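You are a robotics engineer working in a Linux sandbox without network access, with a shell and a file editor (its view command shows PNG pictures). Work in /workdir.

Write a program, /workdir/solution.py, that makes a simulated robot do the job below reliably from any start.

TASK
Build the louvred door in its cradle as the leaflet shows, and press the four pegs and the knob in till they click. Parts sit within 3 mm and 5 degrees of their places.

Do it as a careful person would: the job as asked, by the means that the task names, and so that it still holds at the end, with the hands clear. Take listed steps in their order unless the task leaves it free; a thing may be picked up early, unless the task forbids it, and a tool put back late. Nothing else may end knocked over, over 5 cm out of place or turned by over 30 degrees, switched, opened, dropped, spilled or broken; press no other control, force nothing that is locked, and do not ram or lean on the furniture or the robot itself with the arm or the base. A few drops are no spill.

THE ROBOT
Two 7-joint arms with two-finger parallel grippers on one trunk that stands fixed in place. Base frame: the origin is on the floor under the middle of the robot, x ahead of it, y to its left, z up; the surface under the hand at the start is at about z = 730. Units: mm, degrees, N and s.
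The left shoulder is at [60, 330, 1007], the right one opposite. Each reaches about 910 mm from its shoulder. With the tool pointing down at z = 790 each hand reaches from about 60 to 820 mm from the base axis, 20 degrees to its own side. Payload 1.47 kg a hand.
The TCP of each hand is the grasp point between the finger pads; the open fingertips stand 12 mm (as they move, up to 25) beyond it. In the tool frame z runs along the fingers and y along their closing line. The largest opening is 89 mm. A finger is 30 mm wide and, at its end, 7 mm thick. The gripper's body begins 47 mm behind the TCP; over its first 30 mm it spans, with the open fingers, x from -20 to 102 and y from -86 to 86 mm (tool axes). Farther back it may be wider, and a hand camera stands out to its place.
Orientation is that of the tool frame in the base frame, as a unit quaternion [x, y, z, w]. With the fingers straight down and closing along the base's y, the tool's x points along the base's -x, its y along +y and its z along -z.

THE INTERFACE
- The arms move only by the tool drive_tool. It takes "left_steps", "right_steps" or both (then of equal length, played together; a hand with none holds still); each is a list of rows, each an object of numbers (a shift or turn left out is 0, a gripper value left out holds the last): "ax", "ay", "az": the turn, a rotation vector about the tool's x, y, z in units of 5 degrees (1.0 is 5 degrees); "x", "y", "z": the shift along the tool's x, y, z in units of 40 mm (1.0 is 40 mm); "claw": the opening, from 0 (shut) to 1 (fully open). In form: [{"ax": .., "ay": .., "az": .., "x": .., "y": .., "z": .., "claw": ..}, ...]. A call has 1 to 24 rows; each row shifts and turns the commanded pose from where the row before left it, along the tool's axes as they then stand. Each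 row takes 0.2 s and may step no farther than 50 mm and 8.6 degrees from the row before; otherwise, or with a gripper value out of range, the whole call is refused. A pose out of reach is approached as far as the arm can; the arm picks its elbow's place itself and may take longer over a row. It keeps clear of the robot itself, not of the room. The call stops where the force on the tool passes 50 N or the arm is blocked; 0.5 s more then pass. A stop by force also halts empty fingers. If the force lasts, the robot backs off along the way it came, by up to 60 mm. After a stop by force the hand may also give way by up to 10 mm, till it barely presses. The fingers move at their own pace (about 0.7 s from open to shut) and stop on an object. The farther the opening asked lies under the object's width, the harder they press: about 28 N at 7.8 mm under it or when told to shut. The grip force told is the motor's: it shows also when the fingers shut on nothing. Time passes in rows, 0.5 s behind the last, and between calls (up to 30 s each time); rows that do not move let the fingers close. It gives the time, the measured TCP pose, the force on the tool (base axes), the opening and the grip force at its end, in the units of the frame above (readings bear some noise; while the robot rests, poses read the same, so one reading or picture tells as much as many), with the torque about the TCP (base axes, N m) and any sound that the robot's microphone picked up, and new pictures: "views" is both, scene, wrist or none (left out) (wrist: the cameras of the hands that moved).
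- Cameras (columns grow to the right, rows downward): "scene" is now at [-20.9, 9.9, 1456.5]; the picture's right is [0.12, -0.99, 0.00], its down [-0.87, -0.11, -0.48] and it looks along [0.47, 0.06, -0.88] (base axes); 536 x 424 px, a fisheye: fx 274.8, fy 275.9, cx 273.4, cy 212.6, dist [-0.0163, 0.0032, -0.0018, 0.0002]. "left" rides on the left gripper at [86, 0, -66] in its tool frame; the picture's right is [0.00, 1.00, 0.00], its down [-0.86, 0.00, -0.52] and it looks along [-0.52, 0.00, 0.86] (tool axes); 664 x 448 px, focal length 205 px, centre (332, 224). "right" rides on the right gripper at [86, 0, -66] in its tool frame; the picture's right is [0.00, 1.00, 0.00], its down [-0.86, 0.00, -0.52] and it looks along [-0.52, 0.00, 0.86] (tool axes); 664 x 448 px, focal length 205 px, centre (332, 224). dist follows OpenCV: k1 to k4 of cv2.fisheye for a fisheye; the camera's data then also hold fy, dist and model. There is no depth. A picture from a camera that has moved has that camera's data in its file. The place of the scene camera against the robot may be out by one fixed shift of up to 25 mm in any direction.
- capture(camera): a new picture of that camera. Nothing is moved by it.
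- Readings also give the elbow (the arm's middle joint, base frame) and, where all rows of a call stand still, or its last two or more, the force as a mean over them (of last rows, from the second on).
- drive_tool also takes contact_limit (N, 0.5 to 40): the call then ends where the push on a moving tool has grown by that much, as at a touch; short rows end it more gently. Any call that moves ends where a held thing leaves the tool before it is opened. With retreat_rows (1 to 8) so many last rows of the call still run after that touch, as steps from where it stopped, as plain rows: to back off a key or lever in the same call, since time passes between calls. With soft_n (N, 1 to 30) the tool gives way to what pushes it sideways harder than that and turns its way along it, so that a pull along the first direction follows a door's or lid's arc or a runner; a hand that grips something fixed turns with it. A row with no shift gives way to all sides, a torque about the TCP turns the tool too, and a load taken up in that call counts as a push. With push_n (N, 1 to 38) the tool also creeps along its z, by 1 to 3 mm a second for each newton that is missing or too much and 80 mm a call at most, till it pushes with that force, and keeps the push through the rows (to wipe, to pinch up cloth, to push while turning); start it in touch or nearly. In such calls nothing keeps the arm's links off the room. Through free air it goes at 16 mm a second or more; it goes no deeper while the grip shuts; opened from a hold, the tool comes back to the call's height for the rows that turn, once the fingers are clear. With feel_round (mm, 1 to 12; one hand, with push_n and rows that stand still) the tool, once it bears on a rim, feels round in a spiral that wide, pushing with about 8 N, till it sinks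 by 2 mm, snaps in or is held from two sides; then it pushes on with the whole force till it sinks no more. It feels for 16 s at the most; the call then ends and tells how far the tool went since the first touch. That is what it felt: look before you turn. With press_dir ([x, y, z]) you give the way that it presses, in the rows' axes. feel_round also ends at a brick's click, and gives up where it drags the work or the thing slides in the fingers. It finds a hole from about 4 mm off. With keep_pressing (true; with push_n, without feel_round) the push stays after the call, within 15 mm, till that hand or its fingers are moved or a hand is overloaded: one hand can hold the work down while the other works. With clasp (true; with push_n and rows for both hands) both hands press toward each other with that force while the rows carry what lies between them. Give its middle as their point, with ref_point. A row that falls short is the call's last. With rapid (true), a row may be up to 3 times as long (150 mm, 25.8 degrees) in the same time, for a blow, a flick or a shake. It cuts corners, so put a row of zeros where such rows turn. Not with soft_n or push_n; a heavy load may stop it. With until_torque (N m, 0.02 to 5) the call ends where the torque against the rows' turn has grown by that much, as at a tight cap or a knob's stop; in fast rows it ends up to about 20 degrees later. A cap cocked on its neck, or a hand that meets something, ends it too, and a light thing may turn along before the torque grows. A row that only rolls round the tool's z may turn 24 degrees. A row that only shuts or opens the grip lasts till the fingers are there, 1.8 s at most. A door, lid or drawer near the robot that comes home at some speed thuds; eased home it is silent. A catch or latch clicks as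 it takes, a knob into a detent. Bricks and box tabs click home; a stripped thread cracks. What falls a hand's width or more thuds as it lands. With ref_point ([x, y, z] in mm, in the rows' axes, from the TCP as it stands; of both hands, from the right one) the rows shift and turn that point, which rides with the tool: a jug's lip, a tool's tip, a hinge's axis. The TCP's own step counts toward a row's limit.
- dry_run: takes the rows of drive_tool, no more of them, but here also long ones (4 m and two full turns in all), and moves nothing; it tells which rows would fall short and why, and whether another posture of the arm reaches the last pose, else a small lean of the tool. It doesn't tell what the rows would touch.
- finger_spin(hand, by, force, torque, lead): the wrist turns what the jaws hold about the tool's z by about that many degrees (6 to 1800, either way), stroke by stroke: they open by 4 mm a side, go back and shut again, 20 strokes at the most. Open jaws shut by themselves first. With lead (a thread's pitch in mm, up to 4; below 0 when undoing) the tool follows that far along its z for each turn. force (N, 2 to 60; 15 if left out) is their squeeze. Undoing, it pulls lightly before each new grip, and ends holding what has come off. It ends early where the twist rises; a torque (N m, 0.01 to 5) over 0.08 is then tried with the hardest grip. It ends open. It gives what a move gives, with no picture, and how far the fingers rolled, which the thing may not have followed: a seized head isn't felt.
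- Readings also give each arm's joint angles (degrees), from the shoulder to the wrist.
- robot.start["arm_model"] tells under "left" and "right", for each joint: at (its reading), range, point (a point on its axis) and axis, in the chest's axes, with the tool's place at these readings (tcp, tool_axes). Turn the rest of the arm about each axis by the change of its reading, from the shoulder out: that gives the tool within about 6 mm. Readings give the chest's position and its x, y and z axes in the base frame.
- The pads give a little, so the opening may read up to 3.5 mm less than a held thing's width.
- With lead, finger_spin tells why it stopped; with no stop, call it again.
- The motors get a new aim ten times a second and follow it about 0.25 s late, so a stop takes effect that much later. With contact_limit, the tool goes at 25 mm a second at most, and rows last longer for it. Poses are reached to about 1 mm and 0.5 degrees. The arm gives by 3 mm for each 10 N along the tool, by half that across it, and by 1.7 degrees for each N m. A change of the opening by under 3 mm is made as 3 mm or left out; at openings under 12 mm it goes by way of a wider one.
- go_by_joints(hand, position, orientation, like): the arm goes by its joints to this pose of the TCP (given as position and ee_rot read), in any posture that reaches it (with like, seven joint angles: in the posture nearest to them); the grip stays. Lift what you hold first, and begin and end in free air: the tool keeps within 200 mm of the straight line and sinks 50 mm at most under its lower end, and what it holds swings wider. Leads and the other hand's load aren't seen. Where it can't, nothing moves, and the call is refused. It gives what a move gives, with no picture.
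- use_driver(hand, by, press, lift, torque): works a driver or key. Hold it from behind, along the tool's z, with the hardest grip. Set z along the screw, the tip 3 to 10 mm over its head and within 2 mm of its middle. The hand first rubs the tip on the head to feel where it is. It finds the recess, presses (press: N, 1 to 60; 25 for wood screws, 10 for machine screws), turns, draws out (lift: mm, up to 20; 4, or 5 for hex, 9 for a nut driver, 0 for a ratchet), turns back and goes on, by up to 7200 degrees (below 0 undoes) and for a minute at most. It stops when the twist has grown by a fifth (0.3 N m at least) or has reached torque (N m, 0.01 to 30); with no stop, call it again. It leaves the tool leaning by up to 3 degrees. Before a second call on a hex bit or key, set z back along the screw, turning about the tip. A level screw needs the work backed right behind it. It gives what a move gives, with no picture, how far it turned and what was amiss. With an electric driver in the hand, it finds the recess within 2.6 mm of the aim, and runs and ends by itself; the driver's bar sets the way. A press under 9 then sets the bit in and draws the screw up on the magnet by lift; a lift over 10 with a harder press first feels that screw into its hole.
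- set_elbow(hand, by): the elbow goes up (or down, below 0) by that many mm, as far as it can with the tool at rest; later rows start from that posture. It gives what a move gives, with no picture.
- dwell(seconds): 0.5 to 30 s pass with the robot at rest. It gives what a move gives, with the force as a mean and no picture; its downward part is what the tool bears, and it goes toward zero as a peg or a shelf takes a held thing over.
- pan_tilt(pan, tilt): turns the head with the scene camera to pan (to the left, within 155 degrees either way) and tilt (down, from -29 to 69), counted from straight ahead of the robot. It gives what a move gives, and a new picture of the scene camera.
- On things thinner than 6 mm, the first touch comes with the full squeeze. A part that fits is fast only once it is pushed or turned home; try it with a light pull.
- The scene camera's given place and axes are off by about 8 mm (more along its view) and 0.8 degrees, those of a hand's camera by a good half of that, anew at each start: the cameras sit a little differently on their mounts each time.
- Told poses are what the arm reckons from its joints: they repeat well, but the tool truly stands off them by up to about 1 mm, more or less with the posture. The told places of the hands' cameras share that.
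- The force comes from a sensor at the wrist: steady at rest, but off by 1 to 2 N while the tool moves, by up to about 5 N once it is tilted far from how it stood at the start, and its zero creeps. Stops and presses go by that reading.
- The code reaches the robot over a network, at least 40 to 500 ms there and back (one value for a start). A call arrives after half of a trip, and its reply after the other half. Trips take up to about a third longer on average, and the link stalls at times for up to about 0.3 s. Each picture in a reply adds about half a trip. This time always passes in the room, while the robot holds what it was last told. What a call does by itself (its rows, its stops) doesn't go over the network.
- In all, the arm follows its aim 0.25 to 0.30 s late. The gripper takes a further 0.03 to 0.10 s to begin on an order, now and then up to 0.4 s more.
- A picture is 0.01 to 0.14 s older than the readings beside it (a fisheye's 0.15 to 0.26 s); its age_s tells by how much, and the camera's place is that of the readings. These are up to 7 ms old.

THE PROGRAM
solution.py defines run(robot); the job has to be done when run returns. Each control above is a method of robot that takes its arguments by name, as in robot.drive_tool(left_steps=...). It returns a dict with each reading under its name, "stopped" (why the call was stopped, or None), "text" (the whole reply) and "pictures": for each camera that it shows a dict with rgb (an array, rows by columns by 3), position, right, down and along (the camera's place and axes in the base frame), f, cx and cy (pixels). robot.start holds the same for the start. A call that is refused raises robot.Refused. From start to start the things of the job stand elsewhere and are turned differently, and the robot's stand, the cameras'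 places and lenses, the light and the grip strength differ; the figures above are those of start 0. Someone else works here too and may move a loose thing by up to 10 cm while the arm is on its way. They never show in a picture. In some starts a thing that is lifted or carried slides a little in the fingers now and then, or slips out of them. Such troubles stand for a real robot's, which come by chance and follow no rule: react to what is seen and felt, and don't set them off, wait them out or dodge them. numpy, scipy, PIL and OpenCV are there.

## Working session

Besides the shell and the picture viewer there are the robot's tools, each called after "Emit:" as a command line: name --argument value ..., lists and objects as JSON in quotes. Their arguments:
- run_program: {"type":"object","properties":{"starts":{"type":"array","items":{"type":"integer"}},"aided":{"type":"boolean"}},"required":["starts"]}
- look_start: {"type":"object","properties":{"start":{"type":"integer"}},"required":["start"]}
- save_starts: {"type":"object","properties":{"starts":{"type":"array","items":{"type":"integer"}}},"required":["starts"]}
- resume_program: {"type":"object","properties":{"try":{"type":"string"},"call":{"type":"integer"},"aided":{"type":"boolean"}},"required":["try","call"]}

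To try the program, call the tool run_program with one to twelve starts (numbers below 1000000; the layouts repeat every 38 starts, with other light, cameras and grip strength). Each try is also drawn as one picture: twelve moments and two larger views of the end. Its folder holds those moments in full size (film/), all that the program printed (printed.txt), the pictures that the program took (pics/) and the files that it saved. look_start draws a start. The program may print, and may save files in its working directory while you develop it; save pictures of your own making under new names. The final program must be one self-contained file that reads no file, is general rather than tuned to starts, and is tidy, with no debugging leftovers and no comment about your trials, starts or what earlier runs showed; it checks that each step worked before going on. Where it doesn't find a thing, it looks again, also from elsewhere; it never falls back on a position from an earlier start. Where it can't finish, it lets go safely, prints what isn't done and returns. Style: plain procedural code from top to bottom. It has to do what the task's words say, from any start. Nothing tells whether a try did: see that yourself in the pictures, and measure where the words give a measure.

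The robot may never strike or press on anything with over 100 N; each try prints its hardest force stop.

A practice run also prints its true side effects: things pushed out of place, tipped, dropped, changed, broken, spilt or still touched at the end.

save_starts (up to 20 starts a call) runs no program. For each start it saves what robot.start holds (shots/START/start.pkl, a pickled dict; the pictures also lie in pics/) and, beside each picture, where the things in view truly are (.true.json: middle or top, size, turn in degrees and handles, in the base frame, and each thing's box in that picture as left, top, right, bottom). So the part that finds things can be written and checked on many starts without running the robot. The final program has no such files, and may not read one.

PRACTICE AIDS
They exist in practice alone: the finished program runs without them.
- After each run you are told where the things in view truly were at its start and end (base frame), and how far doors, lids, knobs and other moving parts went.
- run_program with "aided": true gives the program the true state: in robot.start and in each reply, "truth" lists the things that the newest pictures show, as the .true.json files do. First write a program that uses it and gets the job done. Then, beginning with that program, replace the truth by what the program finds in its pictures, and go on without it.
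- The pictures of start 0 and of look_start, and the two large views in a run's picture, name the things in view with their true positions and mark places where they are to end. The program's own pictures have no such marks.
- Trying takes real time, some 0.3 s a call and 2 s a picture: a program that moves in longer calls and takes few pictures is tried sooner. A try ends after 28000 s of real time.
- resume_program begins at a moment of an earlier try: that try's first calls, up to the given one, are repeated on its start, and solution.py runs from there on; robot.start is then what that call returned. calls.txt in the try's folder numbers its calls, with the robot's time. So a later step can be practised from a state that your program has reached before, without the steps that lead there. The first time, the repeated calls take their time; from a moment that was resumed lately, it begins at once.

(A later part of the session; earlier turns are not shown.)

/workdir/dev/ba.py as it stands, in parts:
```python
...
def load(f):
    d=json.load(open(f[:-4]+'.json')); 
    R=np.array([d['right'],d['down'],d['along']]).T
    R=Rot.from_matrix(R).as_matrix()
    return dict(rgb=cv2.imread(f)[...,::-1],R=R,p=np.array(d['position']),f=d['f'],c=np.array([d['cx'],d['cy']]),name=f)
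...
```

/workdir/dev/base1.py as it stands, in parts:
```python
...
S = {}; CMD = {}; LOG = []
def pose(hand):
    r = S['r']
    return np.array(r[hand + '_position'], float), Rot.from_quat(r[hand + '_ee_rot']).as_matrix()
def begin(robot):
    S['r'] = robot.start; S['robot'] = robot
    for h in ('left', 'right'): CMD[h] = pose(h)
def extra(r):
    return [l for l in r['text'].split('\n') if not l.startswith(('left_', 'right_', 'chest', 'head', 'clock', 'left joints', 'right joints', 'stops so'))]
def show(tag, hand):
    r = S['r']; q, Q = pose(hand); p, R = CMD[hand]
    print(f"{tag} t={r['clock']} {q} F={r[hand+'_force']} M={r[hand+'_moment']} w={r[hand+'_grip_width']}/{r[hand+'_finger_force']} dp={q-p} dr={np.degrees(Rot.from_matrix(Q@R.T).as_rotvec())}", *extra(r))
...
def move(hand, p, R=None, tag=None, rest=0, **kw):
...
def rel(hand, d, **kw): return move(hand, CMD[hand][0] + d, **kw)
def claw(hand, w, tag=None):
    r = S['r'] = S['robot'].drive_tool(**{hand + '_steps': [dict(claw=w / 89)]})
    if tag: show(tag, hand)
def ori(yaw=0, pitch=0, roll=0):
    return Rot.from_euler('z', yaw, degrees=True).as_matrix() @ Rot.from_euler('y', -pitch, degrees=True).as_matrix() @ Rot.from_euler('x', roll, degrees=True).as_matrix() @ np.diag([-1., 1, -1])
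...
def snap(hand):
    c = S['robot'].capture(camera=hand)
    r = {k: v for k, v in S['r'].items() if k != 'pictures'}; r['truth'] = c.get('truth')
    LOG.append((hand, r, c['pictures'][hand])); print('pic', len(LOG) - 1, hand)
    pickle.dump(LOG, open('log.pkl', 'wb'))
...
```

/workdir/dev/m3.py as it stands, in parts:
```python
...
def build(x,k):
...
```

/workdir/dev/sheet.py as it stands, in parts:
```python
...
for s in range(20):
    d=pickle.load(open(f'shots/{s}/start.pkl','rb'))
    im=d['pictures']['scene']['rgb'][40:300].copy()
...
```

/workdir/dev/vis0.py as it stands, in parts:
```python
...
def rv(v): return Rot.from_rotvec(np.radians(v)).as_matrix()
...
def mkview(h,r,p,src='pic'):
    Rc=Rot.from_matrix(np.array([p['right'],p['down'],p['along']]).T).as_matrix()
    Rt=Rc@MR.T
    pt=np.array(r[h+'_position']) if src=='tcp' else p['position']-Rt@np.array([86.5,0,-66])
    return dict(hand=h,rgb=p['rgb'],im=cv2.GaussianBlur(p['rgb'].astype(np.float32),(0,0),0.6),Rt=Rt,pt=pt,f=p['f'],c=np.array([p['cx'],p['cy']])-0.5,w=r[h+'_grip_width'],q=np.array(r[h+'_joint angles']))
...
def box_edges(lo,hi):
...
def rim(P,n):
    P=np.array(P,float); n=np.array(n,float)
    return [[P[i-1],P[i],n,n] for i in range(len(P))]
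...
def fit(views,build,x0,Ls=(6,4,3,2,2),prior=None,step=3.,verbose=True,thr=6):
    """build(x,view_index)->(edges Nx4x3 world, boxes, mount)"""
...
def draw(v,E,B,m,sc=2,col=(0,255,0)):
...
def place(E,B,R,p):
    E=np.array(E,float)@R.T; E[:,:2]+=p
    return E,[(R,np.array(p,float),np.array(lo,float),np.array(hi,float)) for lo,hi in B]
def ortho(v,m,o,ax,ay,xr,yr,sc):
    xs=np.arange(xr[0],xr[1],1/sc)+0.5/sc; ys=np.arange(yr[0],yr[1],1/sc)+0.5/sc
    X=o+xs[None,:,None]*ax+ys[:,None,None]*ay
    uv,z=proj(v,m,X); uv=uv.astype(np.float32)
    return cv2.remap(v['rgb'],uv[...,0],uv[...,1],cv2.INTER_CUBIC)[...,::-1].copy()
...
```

View /workdir/viz/a.png

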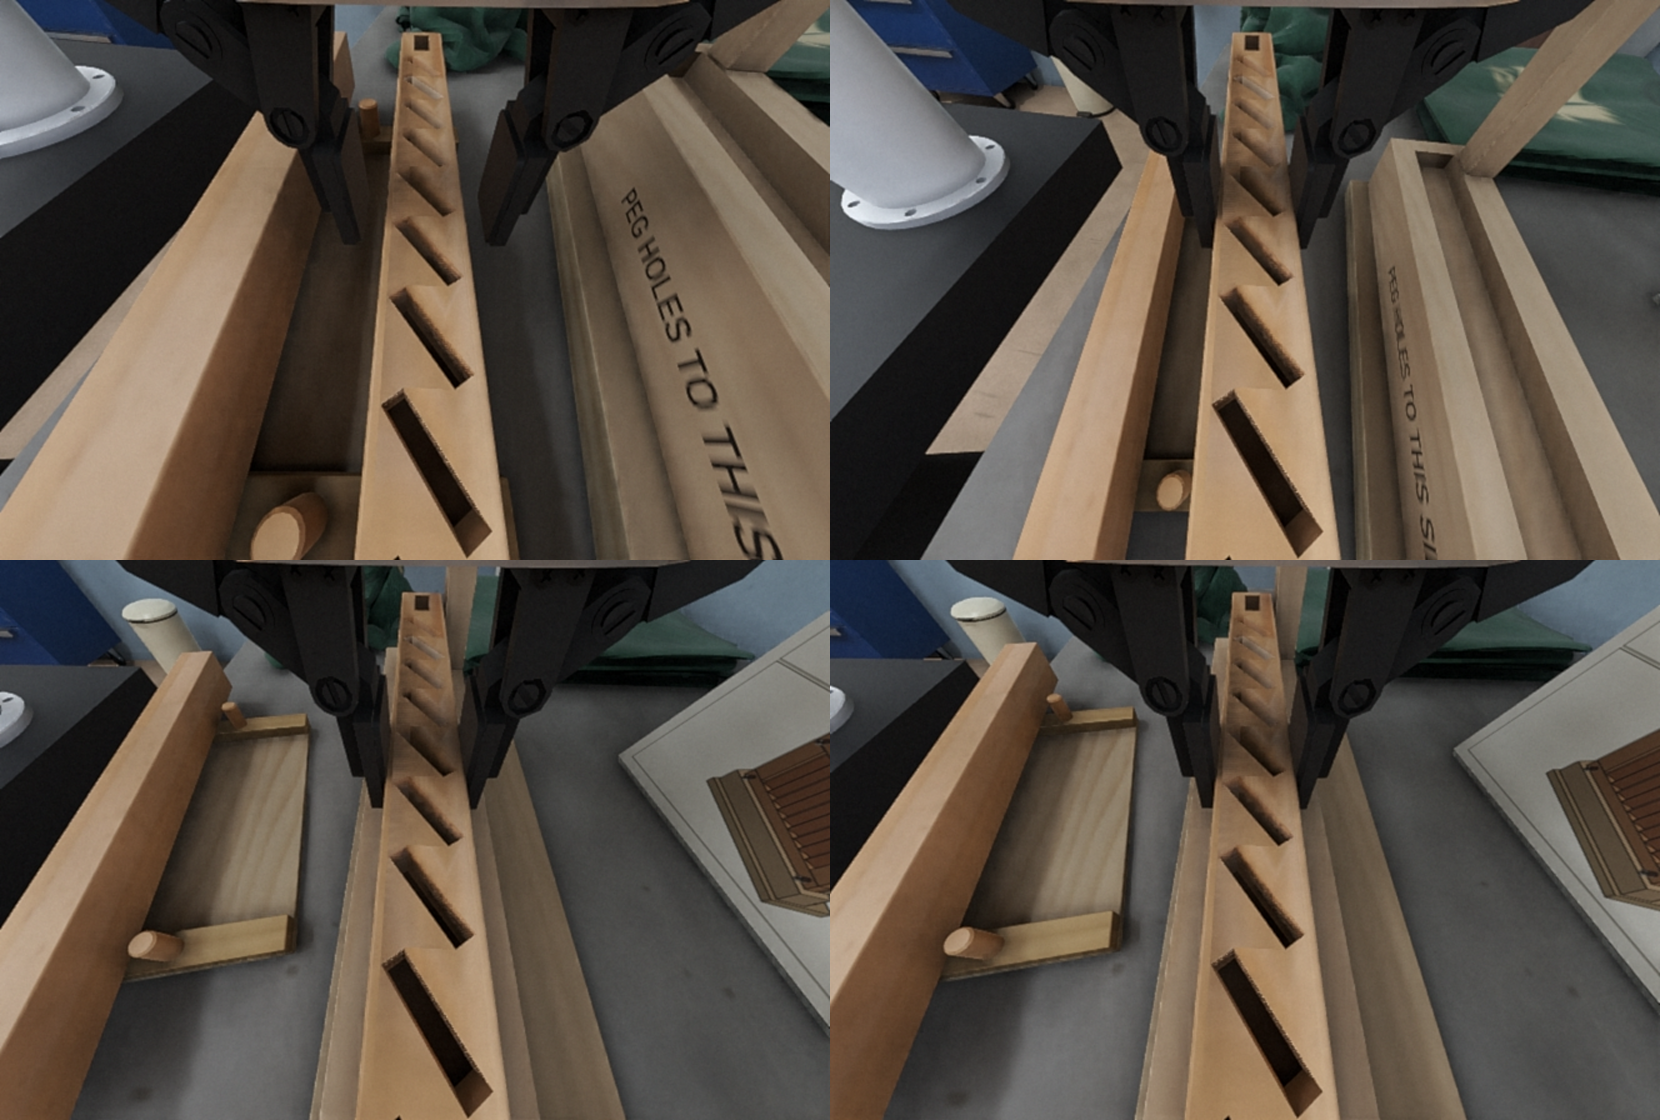

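```bash
cd /workdir; grep -E "^(over \[|  down)" runs/007_start0/printed.txt | sed -E 's/stopped in.*/STOP/; s/w=[^ ]* //; s/t=[^ ]* //' | paste - - | sed -E 's/F=[^]]*\] M=[^]]*\] dp=[^]]*\]//' | cut -c1-210
python3 - <<'EOF'
s=open('/workdir/dev/base1.py').read()
s=s.replace("def extra(r):\n    return [l for l in","def extra(r):\n    return [l.replace('the force on the tool changed by as much as was asked; the commanded pose now lies on the row\\'s line, as far along as the tool got','TOUCH') for l in")
s=s.replace("S = {};","OUT = open('out.txt', 'w')\n_print = print\ndef print(*a):\n    _print(*a, file=OUT, flush=True)\nS = {};")
open('/workdir/dev/base1.py','w').write(s)
EOF
```

```text
over [0, 0] [495.  209.4 837.7]  dr=[ 0.16 -0.    0.15]	  down [495.  209.1 831.4] F=[-0.5, 0.1, -1.5] M=[-0.05, 0.02, -0.08] dp=[ 0.4 -0.5 23.4] dr=[ 0.16 -0.    0.15] STOP
over [-1, 0] [493.7 210.1 838.3]  dr=[ 0.16 -0.   -0.34]	  down [493.3 209.9 832.2] F=[-0.4, 0.1, 0.6] M=[0.05, 0.03, 0.0] dp=[-0.3  0.3 24.2] dr=[ 0.    0.16 -0.34] STOP
over [-2, 0] [493.2 209.8 837.5]  dr=[0.   0.16 0.15]	  down [492.9 209.9 832.5] F=[-0.1, -0.1, -1.9] M=[0.01, 0.01, 0.01] dp=[ 0.3  0.3 24.5] dr=[0.   0.16 0.15] STOP
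over [1, 0] [495.5 209.8 837.5]  dr=[-0.08 -0.08  0.15]	  down [494.9 210.  820.5] F=[-0.7, -0.2, -1.5] M=[0.04, 0.02, 0.01] dp=[-0.7  0.4 12.5] dr=[-0.   -0.32 -0.01] STOP
over [0, 1] [495.2 210.1 837.3]  dr=[0.   0.16 0.07]	  down [495.1 210.  820.5] F=[0.1, -0.2, -2.0] M=[0.02, 0.02, 0.01] dp=[ 0.5 -0.6 12.5] dr=[0.   0.16 0.15] STOP
over [0, 2] [494.6 211.3 837.8]  dr=[0.   0.   0.07]	  down [495.  211.7 826.3] F=[-0.3, -0.1, 0.0] M=[-0.2, 0.02, -0.04] dp=[ 0.4  0.1 18.3] dr=[ 0.32 -0.   -0.01] STOP
over [0, -1] [494.9 208.6 837.8]  dr=[-0.16  0.   -0.01]	  down [494.4 209.2 820.1] F=[-0.4, -0.3, -1.3] M=[0.14, -0.01, 0.03] dp=[-0.2  0.6 12.1] dr=[-0.65  0.    0.07] STOP
over [0, -2] [494.6 207.2 837.9]  dr=[-0.08 -0.08 -0.01]	  down [494.4 207.1 831.3] F=[-0.2, 0.0, -1.8] M=[0.01, -0.02, 0.01] dp=[-0.2 -0.5 23.3] dr=[ 0.08  0.08 -0.01] STOP
over [0, 3] [494.9 212.3 838.4]  dr=[ 0.16 -0.   -0.01]	  down [494.8 212.4 826.3] F=[-0.2, -0.3, -0.8] M=[0.16, 0.01, 0.05] dp=[ 0.2 -0.2 18.3] dr=[ 0.32 -0.   -0.01] STOP
over [0, -3] [494.4 206.1 837.1]  dr=[-0.32  0.   -0.01]	  down [494.3 206.3 832. ] F=[0.1, 0.2, -0.9] M=[-0.07, 0.01, 0.02] dp=[-0.3 -0.3 24. ] dr=[-0.49  0.   -0.01] STOP
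```

```bash
cd /workdir
cat > dev/e5.py <<'EOF'
def feel(h, tag, push=10, r=3, **kw):
    S['r'] = S['robot'].drive_tool(**{h + '_steps': [{}]}, push_n=push, feel_round=r, **kw)
    show(tag, h); CMD[h] = pose(h)
def run(robot):
    begin(robot); h = 'left'
    move(h, [376.9, 255.1, 960], ori(60), claw=0.55)
    move(h, [376.9, 255.1, 830], ori(99.9))
    move(h, [376.9, 255.1, 786], rest=2)
    claw(h, 0)
    rel(h, [0, 0, 60], step=15)
    c = np.array([495.0, 209.8, 835.])
    move(h, c + [-15, 0, 8], ori(89.85), step=20)
    for d in ([-1.5, 0, 0], [1.5, 1, 0], [0, -2, 0], [0, 2, 0], [0, 0, 0.5], [-1, 1, -0.5], [0, 0, 0]):
        move(h, c + np.r_[d[:2], 0], ori(89.85 + d[2]), rest=2, tag=f'over {d}')
        feel(h, '  feel')
        if d != [0, 0, 0]:
            p = CMD[h][0].copy(); p[2] = 840; move(h, p, step=10, tag='  up')
    snap(h)
    claw(h, 45, 'open')
    rel(h, [0, 0, 100], rest=2); snap(h)
    move(h, [420, 330, 1060], ori(45), claw=1, rest=2); snap(h)
EOF
cat dev/base1.py dev/e5.py > solution.py
```

```text
(no output)
```

Emit:
run_program --starts '[0]' --aided true

```text
start 0: the program ran to its end; ended at 82 s after 32 calls; force stops 0; side effects: none; picture: runs/008_start0/film.png
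truly, at the start (base frame, mm): hinge stile middle [377.0, 256.0, 763.0], turned -80.0 degrees; knob stile middle [310.0, 244.0, 763.0], turned -80.0 degrees; tenoned rail middle [390.0, -70.0, 820.0], turned -90.0 degrees; tenoned rail middle [401.0, -232.0, 814.0], turned -127.0 degrees; louvre slat middle [482.0, -51.0, 808.0], turned -87.0 degrees; louvre slat middle [485.0, -111.0, 808.0], turned -87.0 degrees; louvre slat middle [488.0, -171.0, 808.0], turned -87.0 degrees; louvre slat middle [552.0, -48.0, 808.0], turned -87.0 degrees; louvre slat middle [555.0, -108.0, 808.0], turned -87.0 degrees; louvre slat middle [558.0, -168.0, 808.0], turned -87.0 degrees; louvre slat middle [622.0, -45.0, 808.0], turned -87.0 degrees; louvre slat middle [625.0, -105.0, 808.0], turned -87.0 degrees; louvre slat middle [628.0, -165.0, 808.0], turned -87.0 degrees; walnut peg middle [276.0, -133.0, 736.0], turned -87.0 degrees; walnut peg middle [279.0, -60.0, 736.0], turned -83.0 degrees; walnut peg middle [320.0, -110.0, 759.0], turned 90.0 degrees
truly, at the end (base frame, mm): hinge stile middle [491.0, 210.0, 797.0], turned -90.0 degrees; knob stile middle [310.0, 244.0, 763.0], turned -80.0 degrees; tenoned rail middle [390.0, -70.0, 820.0], turned -90.0 degrees; tenoned rail middle [401.0, -232.0, 814.0], turned -127.0 degrees; louvre slat middle [482.0, -51.0, 808.0], turned -87.0 degrees; louvre slat middle [485.0, -111.0, 808.0], turned -87.0 degrees; louvre slat middle [488.0, -171.0, 808.0], turned -87.0 degrees; louvre slat middle [552.0, -48.0, 808.0], turned -87.0 degrees; louvre slat middle [555.0, -108.0, 808.0], turned -87.0 degrees; louvre slat middle [558.0, -168.0, 808.0], turned -87.0 degrees; louvre slat middle [622.0, -45.0, 808.0], turned -87.0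 degrees; louvre slat middle [625.0, -105.0, 808.0], turned -87.0 degrees; louvre slat middle [628.0, -165.0, 808.0], turned -87.0 degrees; walnut peg middle [276.0, -133.0, 736.0], turned -87.0 degrees; walnut peg middle [279.0, -60.0, 736.0], turned -83.0 degrees; walnut peg middle [320.0, -110.0, 759.0], turned 90.0 degrees
```

```bash
cd /workdir; D=$(ls -d runs/* | tail -1); cat $D/out.txt | cut -c1-420
```

```text
over [-1.5, 0, 0] t=11.9 [493.5 210.1 835.3] F=[0.1, -0.1, -1.8] M=[0.02, 0.02, 0.0] w=28.0/27.9 dp=[0.  0.3 0.3] dr=[ 0.16 -0.   -0.25]
  feel t=21.6 [494.8 210.5 820. ] F=[-0.1, -0.1, 0.9] M=[-0.07, -0.04, -0.11] w=28.0/27.9 dp=[  1.3   0.7 -15. ] dr=[-0.32  0.    0.31] the left tool went since the first touch: [0.5, 0.7, -0.3] stopped in row 1 (left hand): it sank and bears again, or is held from two sides; the commanded pose is now the measured one
  up t=22.8 [494.4 210.7 839.3] F=[-0.1, -0.3, -1.9] M=[0.05, -0.01, 0.0] w=28.0/27.5 dp=[-0.4  0.2 -0.7] dr=[0.24 0.24 0.32]
over [1.5, 1, 0] t=24.2 [496.5 210.4 835. ] F=[-1.1, -0.1, -1.4] M=[0.03, 0.0, 0.05] w=28.0/28.0 dp=[ 0.  -0.4  0. ] dr=[0.41 0.08 0.15]
  feel t=30.2 [494.3 213.  825.8] F=[-0.5, -0.4, 0.6] M=[-0.04, -0.05, -0.06] w=28.0/27.4 dp=[-2.2  2.2 -9.2] dr=[ 0.81  0.16 -0.01] the left tool went since the first touch: [-2.2, 2.4, -6.1] stopped in row 1 (left hand): it sank and bears again, or is held from two sides; the commanded pose is now the measured one
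  up t=31.4 [494.7 213.4 839.8] F=[-0.1, -0.1, -1.6] M=[0.02, -0.02, 0.01] w=28.0/27.8 dp=[ 0.4  0.4 -0.2] dr=[0. 0. 0.]
over [0, -2, 0] t=32.8 [495.8 207.7 834.7] F=[0.0, -0.3, -1.2] M=[-0.04, 0.02, 0.0] w=28.0/27.4 dp=[ 0.8 -0.1 -0.3] dr=[0.   0.   0.07]
  feel t=37.3 [494.2 207.1 825.7] F=[0.2, -0.3, -0.7] M=[-0.04, -0.04, -0.12] w=28.0/27.7 dp=[-0.8 -0.7 -9.3] dr=[-0.65  0.    0.15] the left tool went since the first touch: [-1.7, -0.8, -6.1] stopped in row 1 (left hand): it sank and bears again, or is held from two sides; the commanded pose is now the measured one
  up t=38.5 [494.2 207.1 839.3] F=[0.1, -0.2, -2.0] M=[0.04, 0.02, 0.01] w=28.0/27.6 dp=[ 0.   0.  -0.7] dr=[-0.    0.    0.16]
over [0, 2, 0] t=39.9 [496.  211.3 834.7] F=[-0.7, -1.9, -0.6] M=[0.14, 0.0, 0.08] w=28.0/27.9 dp=[ 1.  -0.5 -0.3] dr=[ 0.16 -0.    0.31]
  feel t=45.6 [494.3 210.2 819.2] F=[1.0, -0.4, -1.7] M=[0.07, -0.04, 0.11] w=28.0/28.2 dp=[ -0.7  -1.6 -15.8] dr=[-1.46 -0.16 -0.01] the left tool went since the first touch: [-1.7, -0.8, -12.0] stopped in row 1 (left hand): it sank and bears again, or is held from two sides; the commanded pose is now the measured one
  up t=47.0 [494.6 210.  839.9] F=[-0.3, -0.3, -2.0] M=[0.06, -0.04, 0.01] w=28.0/27.7 dp=[ 0.3 -0.2 -0.1] dr=[ 0.08 -0.08  0.  ]
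over [0, 0, 0.5] t=48.4 [495.3 209.7 835.4] F=[-0.2, -0.5, -1.3] M=[-0.12, -0.02, -0.03] w=28.0/28.1 dp=[ 0.3 -0.1  0.4] dr=[ 0.   -0.32 -0.03]
  feel t=53.6 [494.6 208.9 819.2] F=[-0.1, -0.1, -1.1] M=[0.13, 0.0, 0.03] w=28.0/27.9 dp=[ -0.4  -0.9 -15.8] dr=[ 1.46  0.   -0.51] the left tool went since the first touch: [-1.2, -0.7, -12.0] stopped in row 1 (left hand): it sank and bears again, or is held from two sides; the commanded pose is now the measured one
  up t=54.9 [494.9 209.2 839.6] F=[0.3, 0.1, -1.9] M=[0.01, 0.05, 0.02] w=28.0/27.5 dp=[ 0.3  0.3 -0.4] dr=[ 0.08 -0.08  0.16]
over [-1, 1, -0.5] t=56.3 [494.4 211.3 835.2] F=[-0.1, -0.2, -1.7] M=[0.04, -0.01, 0.01] w=28.0/28.0 dp=[0.4 0.5 0.2] dr=[-0.   -0.32  0.16]
  feel t=61.6 [494.4 209.7 819. ] F=[1.0, -0.5, -1.5] M=[0.09, -0.04, -0.01] w=28.0/28.0 dp=[  0.4  -1.1 -16. ] dr=[-0.97  0.01  0.49] the left tool went since the first touch: [-0.3, -0.5, -5.8] stopped in row 1 (left hand): it sank and bears again, or is held from two sides; the commanded pose is now the measured one
  up t=63.0 [494.4 210.4 840.3] F=[-0.2, -0.2, -1.8] M=[0.03, -0.01, 0.0] w=28.0/28.1 dp=[0.  0.7 0.3] dr=[ 0.    0.16 -0.  ]
over [0, 0, 0] t=64.3 [495.  210.1 835.2] F=[0.0, -0.2, -1.7] M=[0.03, 0.0, 0.01] w=28.0/27.2 dp=[0.  0.3 0.2] dr=[0.   0.16 0.07]
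  feel t=75.8 [491.  209.7 817.6] F=[0.1, 0.1, 0.5] M=[0.08, 0.01, 0.04] w=28.0/28.3 dp=[ -4.   -0.1 -17.4] dr=[-0.73 -0.24 -0.01] the left tool went since the first touch: [-4.1, -0.2, -1.3] stopped in row 1 (left hand): it sank and bears again, or is held from two sides; the commanded pose is now the measured one
pic 0 left
open t=77.2 [490.9 209.7 817.6] F=[0.1, -0.1, 0.1] M=[0.03, 0.03, 0.01] w=44.8/0.0 dp=[-0.1  0.   0. ] dr=[0.08 0.08 0.16]
pic 1 left
pic 2 left
```

```bash
cd /workdir; cat > dev/m5.py <<'EOF'
exec(open('dev/m3.py').read().split("if __name__")[0])
x=pickle.load(open('dev/xc.pkl','rb'))
L=pickle.load(open('runs/008_start0/log.pkl','rb'))
views=[mkview(*l,'tcp') for l in L]
x[6:10]=[494.6,209.6,798.5,-0.15]
cv2.imwrite('viz/a.png',np.vstack([draw(views[k],*build(x,k),sc=2) for k in (1,2)]))
EOF
python3 dev/m5.py
```

```text
(no output)
```

View /workdir/viz/a.png

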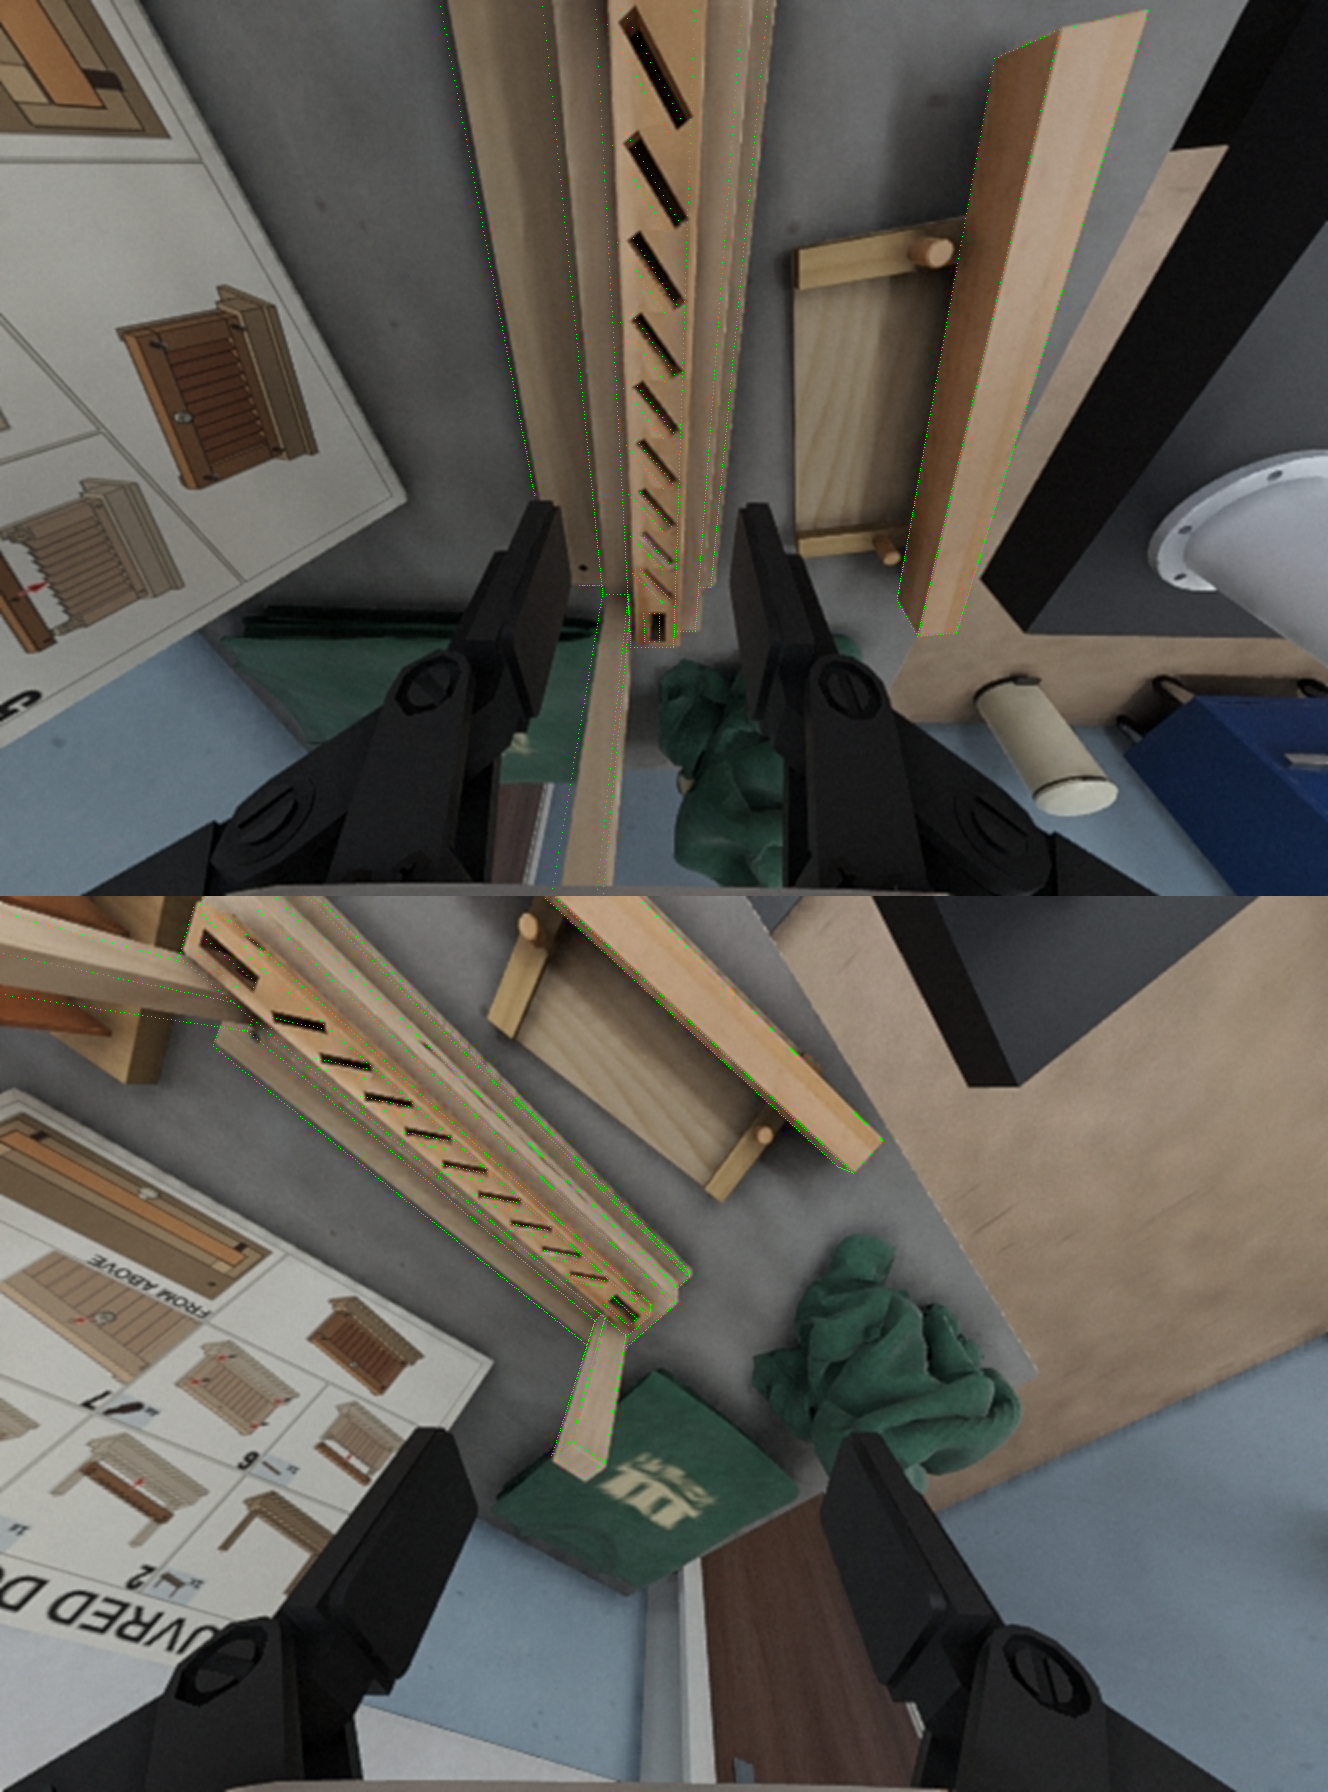

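```bash
cd /workdir
cat > dev/m6.py <<'EOF'
import sys; sys.path.insert(0,'dev')
from vis0 import *
L=pickle.load(open('runs/006_start0/log.pkl','rb'))
views=[mkview(*l,'tcp') for l in L[:9]]
def rect(c,l,w,z): return rim([[c[0]+a*w/2,c[1]+b*l/2,z] for a,b in ((1,1),(1,-1),(-1,-1),(-1,1))],[0,0,1])
def circ(c,r,ax,s=1,k=12):
    t=np.arange(k)*2*np.pi/k; r=r/np.cos(np.pi/k)**0.5; I=np.eye(3)
    return rim(np.array(c)+r*np.cos(t)[:,None]*I[(ax+1)%3]+r*np.sin(t)[:,None]*I[(ax+2)%3],s*I[ax])
P=dict(mx=0,my=4,mz=0,rx=0,ry=.5,rz=0,sx=555,sy=-108,sz=808.5,syaw=3,sw=15,st=3,sl=72.5,px=70,py=60,bx0=-100,bx1=100,by=80,bz=756,
 r1x=390,r1y=-70,r1z=820,r1a=0,r2x=401,r2y=-232,r2z=814,r2a=-37,rb=62,rl=84,tw=14,tt=5,rw=20,rt=14,hz=74,hr=4,
 kx0=297,kx1=415,ky0=-205,ky1=-15,kz=760,h0=-34,hp=38,hx=320,phr=4)
names=list(P)
def build(x,k):
    d=dict(zip(names,x)); g=lambda s:[d[n] for n in s.split()]
    bs=[([i*d['px']-d['st'],j*d['py']-d['sw'],d['bz']-d['sz']],[i*d['px']+d['st'],j*d['py']+d['sw'],d['sl']]) for i in (-1,0,1) for j in (-1,0,1)]
    bs=[(np.add(a,[0,0,d['sz']]),np.add(b,[0,0,d['sz']])) for a,b in bs]+[([d['bx0'],-d['by'],730],[d['bx1'],d['by'],d['bz']])]
    E,B=place(sum([box_edges(*b) for b in bs],[]),bs,rv([0,0,d['syaw']]),[d['sx'],d['sy'],0]); E=[E]
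    bs=[([-d['rt'],-d['rw'],-d['rb']],[d['rt'],d['rw'],d['rb']]),([-d['tt'],-d['tw'],d['rb']],[d['tt'],d['tw'],d['rl']]),([-d['tt'],-d['tw'],-d['rl']],[d['tt'],d['tw'],-d['rb']])]
    R=sum([box_edges(*b) for b in bs],[])+sum([circ([s*d['tt'],0,t*d['hz']],d['hr'],0,s) for s in (-1,1) for t in (-1,1)],[])
    for n in '12':
        e,b=place(R,bs,rv([0,0,d[f'r{n}a']]),g(f'r{n}x r{n}y r{n}z')); E.append(e); B+=b
    bs=[([d['kx0'],d['ky0'],730],[d['kx1'],d['ky1'],d['kz']])]
    e,b=place(box_edges(*bs[0])+rect([390,-150],28,10,d['kz'])+sum([circ([d['hx'],d['h0']-i*d['hp'],d['kz']],d['phr'],2) for i in (0,1,3)],[]),bs,np.eye(3),[0,0,0]); E.append(e); B+=b
    return np.concatenate(E),B,x[:6]
x=np.array(list(P.values()),float)
pr=np.array([5 if not n.startswith(('b','k')) else 30 for n in names],float)
x=fit(views,build,x,Ls=(8,6,5,4,3,2,2),thr=4,prior=pr)
print({n:round(float(v),2) for n,v in zip(names,x)})
pickle.dump(x,open('dev/xr.pkl','wb'))
cv2.imwrite('viz/a.png',np.vstack([np.hstack([draw(views[k],*build(x,k),sc=1) for k in ks]) for ks in ((0,1),(4,5),(7,8))]))
EOF
time python3 dev/m6.py
```

```text
med [0.16, 0.16, 0.12, 0.13, 0.21, 0.18, 0.18, 0.17, 0.19] n 12889
{'mx': -2.83, 'my': 1.65, 'mz': -1.46, 'rx': 0.04, 'ry': 0.43, 'rz': 0.16, 'sx': 554.62, 'sy': -107.94, 'sz': 808.12, 'syaw': 2.56, 'sw': 14.71, 'st': 2.75, 'sl': 72.12, 'px': 69.88, 'py': 59.85, 'bx0': -99.6, 'bx1': 99.62, 'by': 87.76, 'bz': 753.2, 'r1x': 389.82, 'r1y': -69.98, 'r1z': 819.69, 'r1a': -0.23, 'r2x': 400.58, 'r2y': -232.26, 'r2z': 813.65, 'r2a': -36.82, 'rb': 59.63, 'rl': 83.41, 'tw': 13.71, 'tt': 4.69, 'rw': 19.77, 'rt': 13.9, 'hz': 75.78, 'hr': 0.45, 'kx0': 294.89, 'kx1': 414.52, 'ky0': -204.62, 'ky1': -15.25, 'kz': 759.51, 'h0': -33.55, 'hp': 38.1, 'hx': 319.67, 'phr': 5.19}
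real	0m24.552s
user	0m31.321s
sys	0m0.180s
```

View /workdir/viz/a.png

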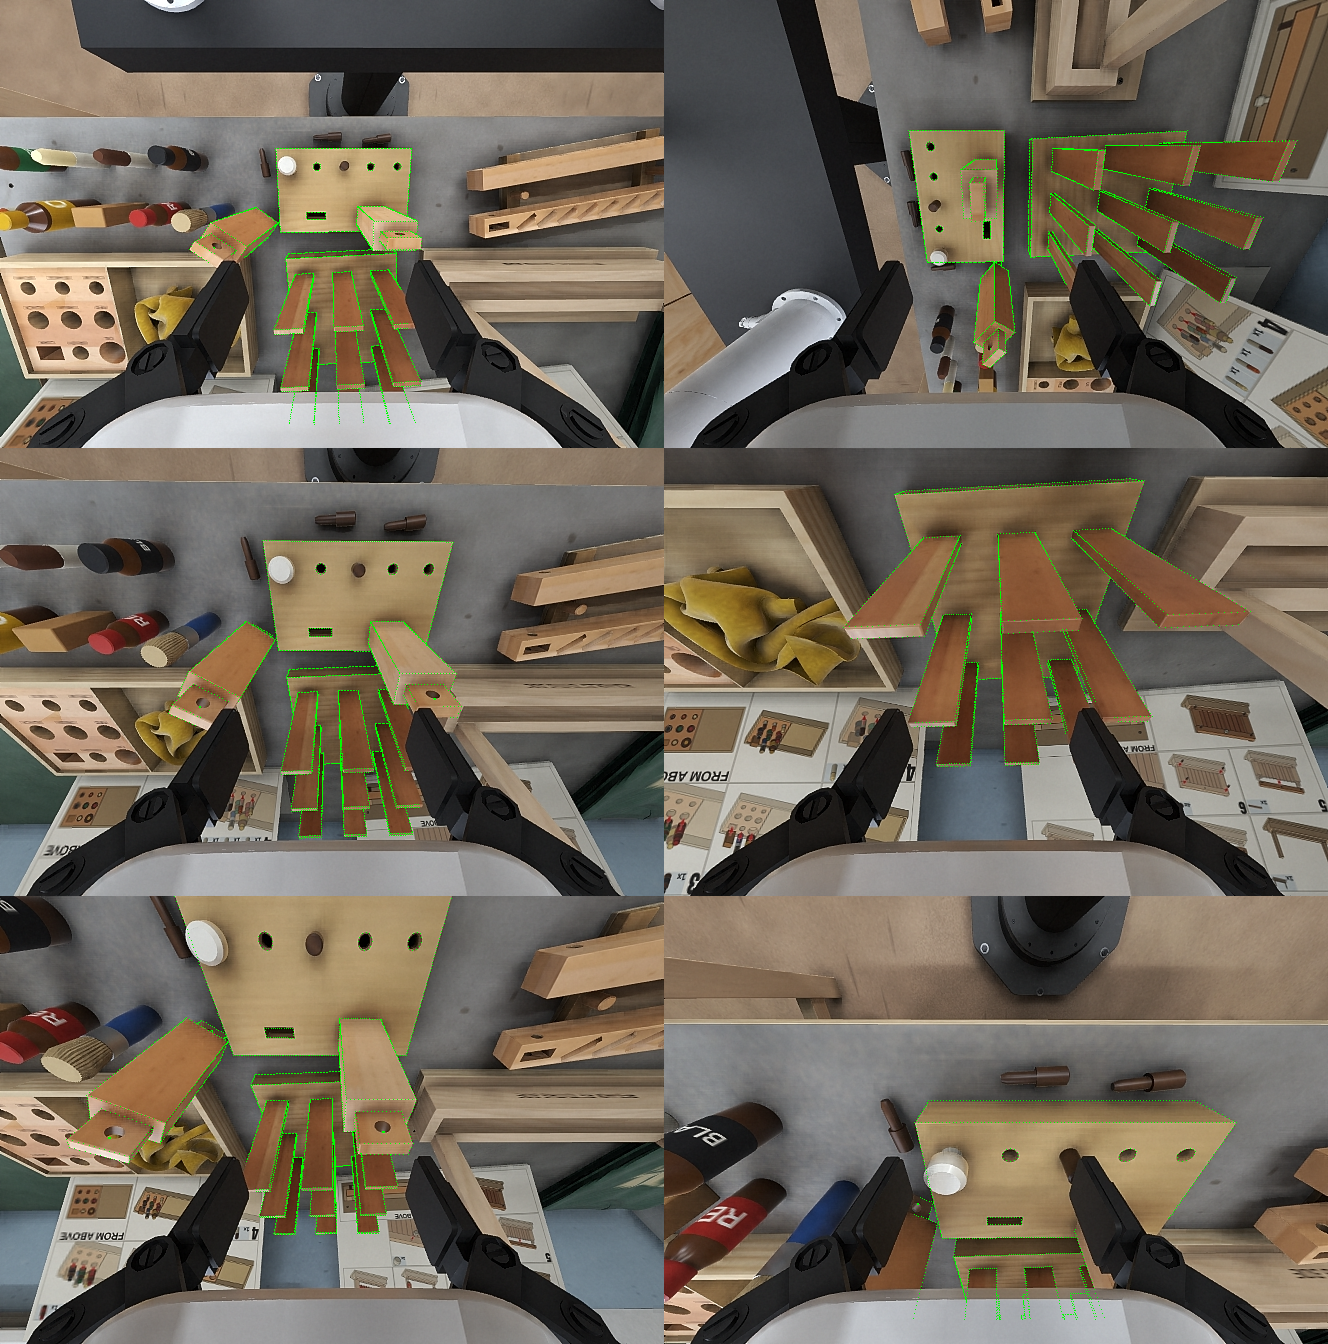

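```bash
cd /workdir
cat > dev/sheet2.py <<'EOF'
import sys; sys.path.insert(0,'dev')
from vis0 import *
import json
ims=[]
for s in range(38):
    d=pickle.load(open(f'shots/{s}/start.pkl','rb'))
    v=mkview('right',d,d['pictures']['right'])
    T=json.load(open(f'shots/{s}/pics/000_right.true.json'))['things']+json.load(open(f'shots/{s}/pics/000_scene.true.json'))['things']
    sl=np.mean([t['centre'] for t in T if t['name']=='louvre slat'],0)
    im=ortho(v,np.zeros(6),np.array([sl[0]-170,sl[1]-40,745]),np.array([0,-1.,0]),np.array([-1.,0,0]),(-180,230),(-150,160),0.8)
    cv2.putText(im,str(s),(5,20),0,0.7,(0,255,255),2); ims.append(im)
ims+=[np.zeros_like(im)]*2
for k in (0,20):
    cv2.imwrite(f'viz/s{k}.png',np.vstack([np.hstack(ims[i:i+5]) for i in range(k,k+20,5)]))
EOF
python3 dev/sheet2.py
```

```text
(no output)
```

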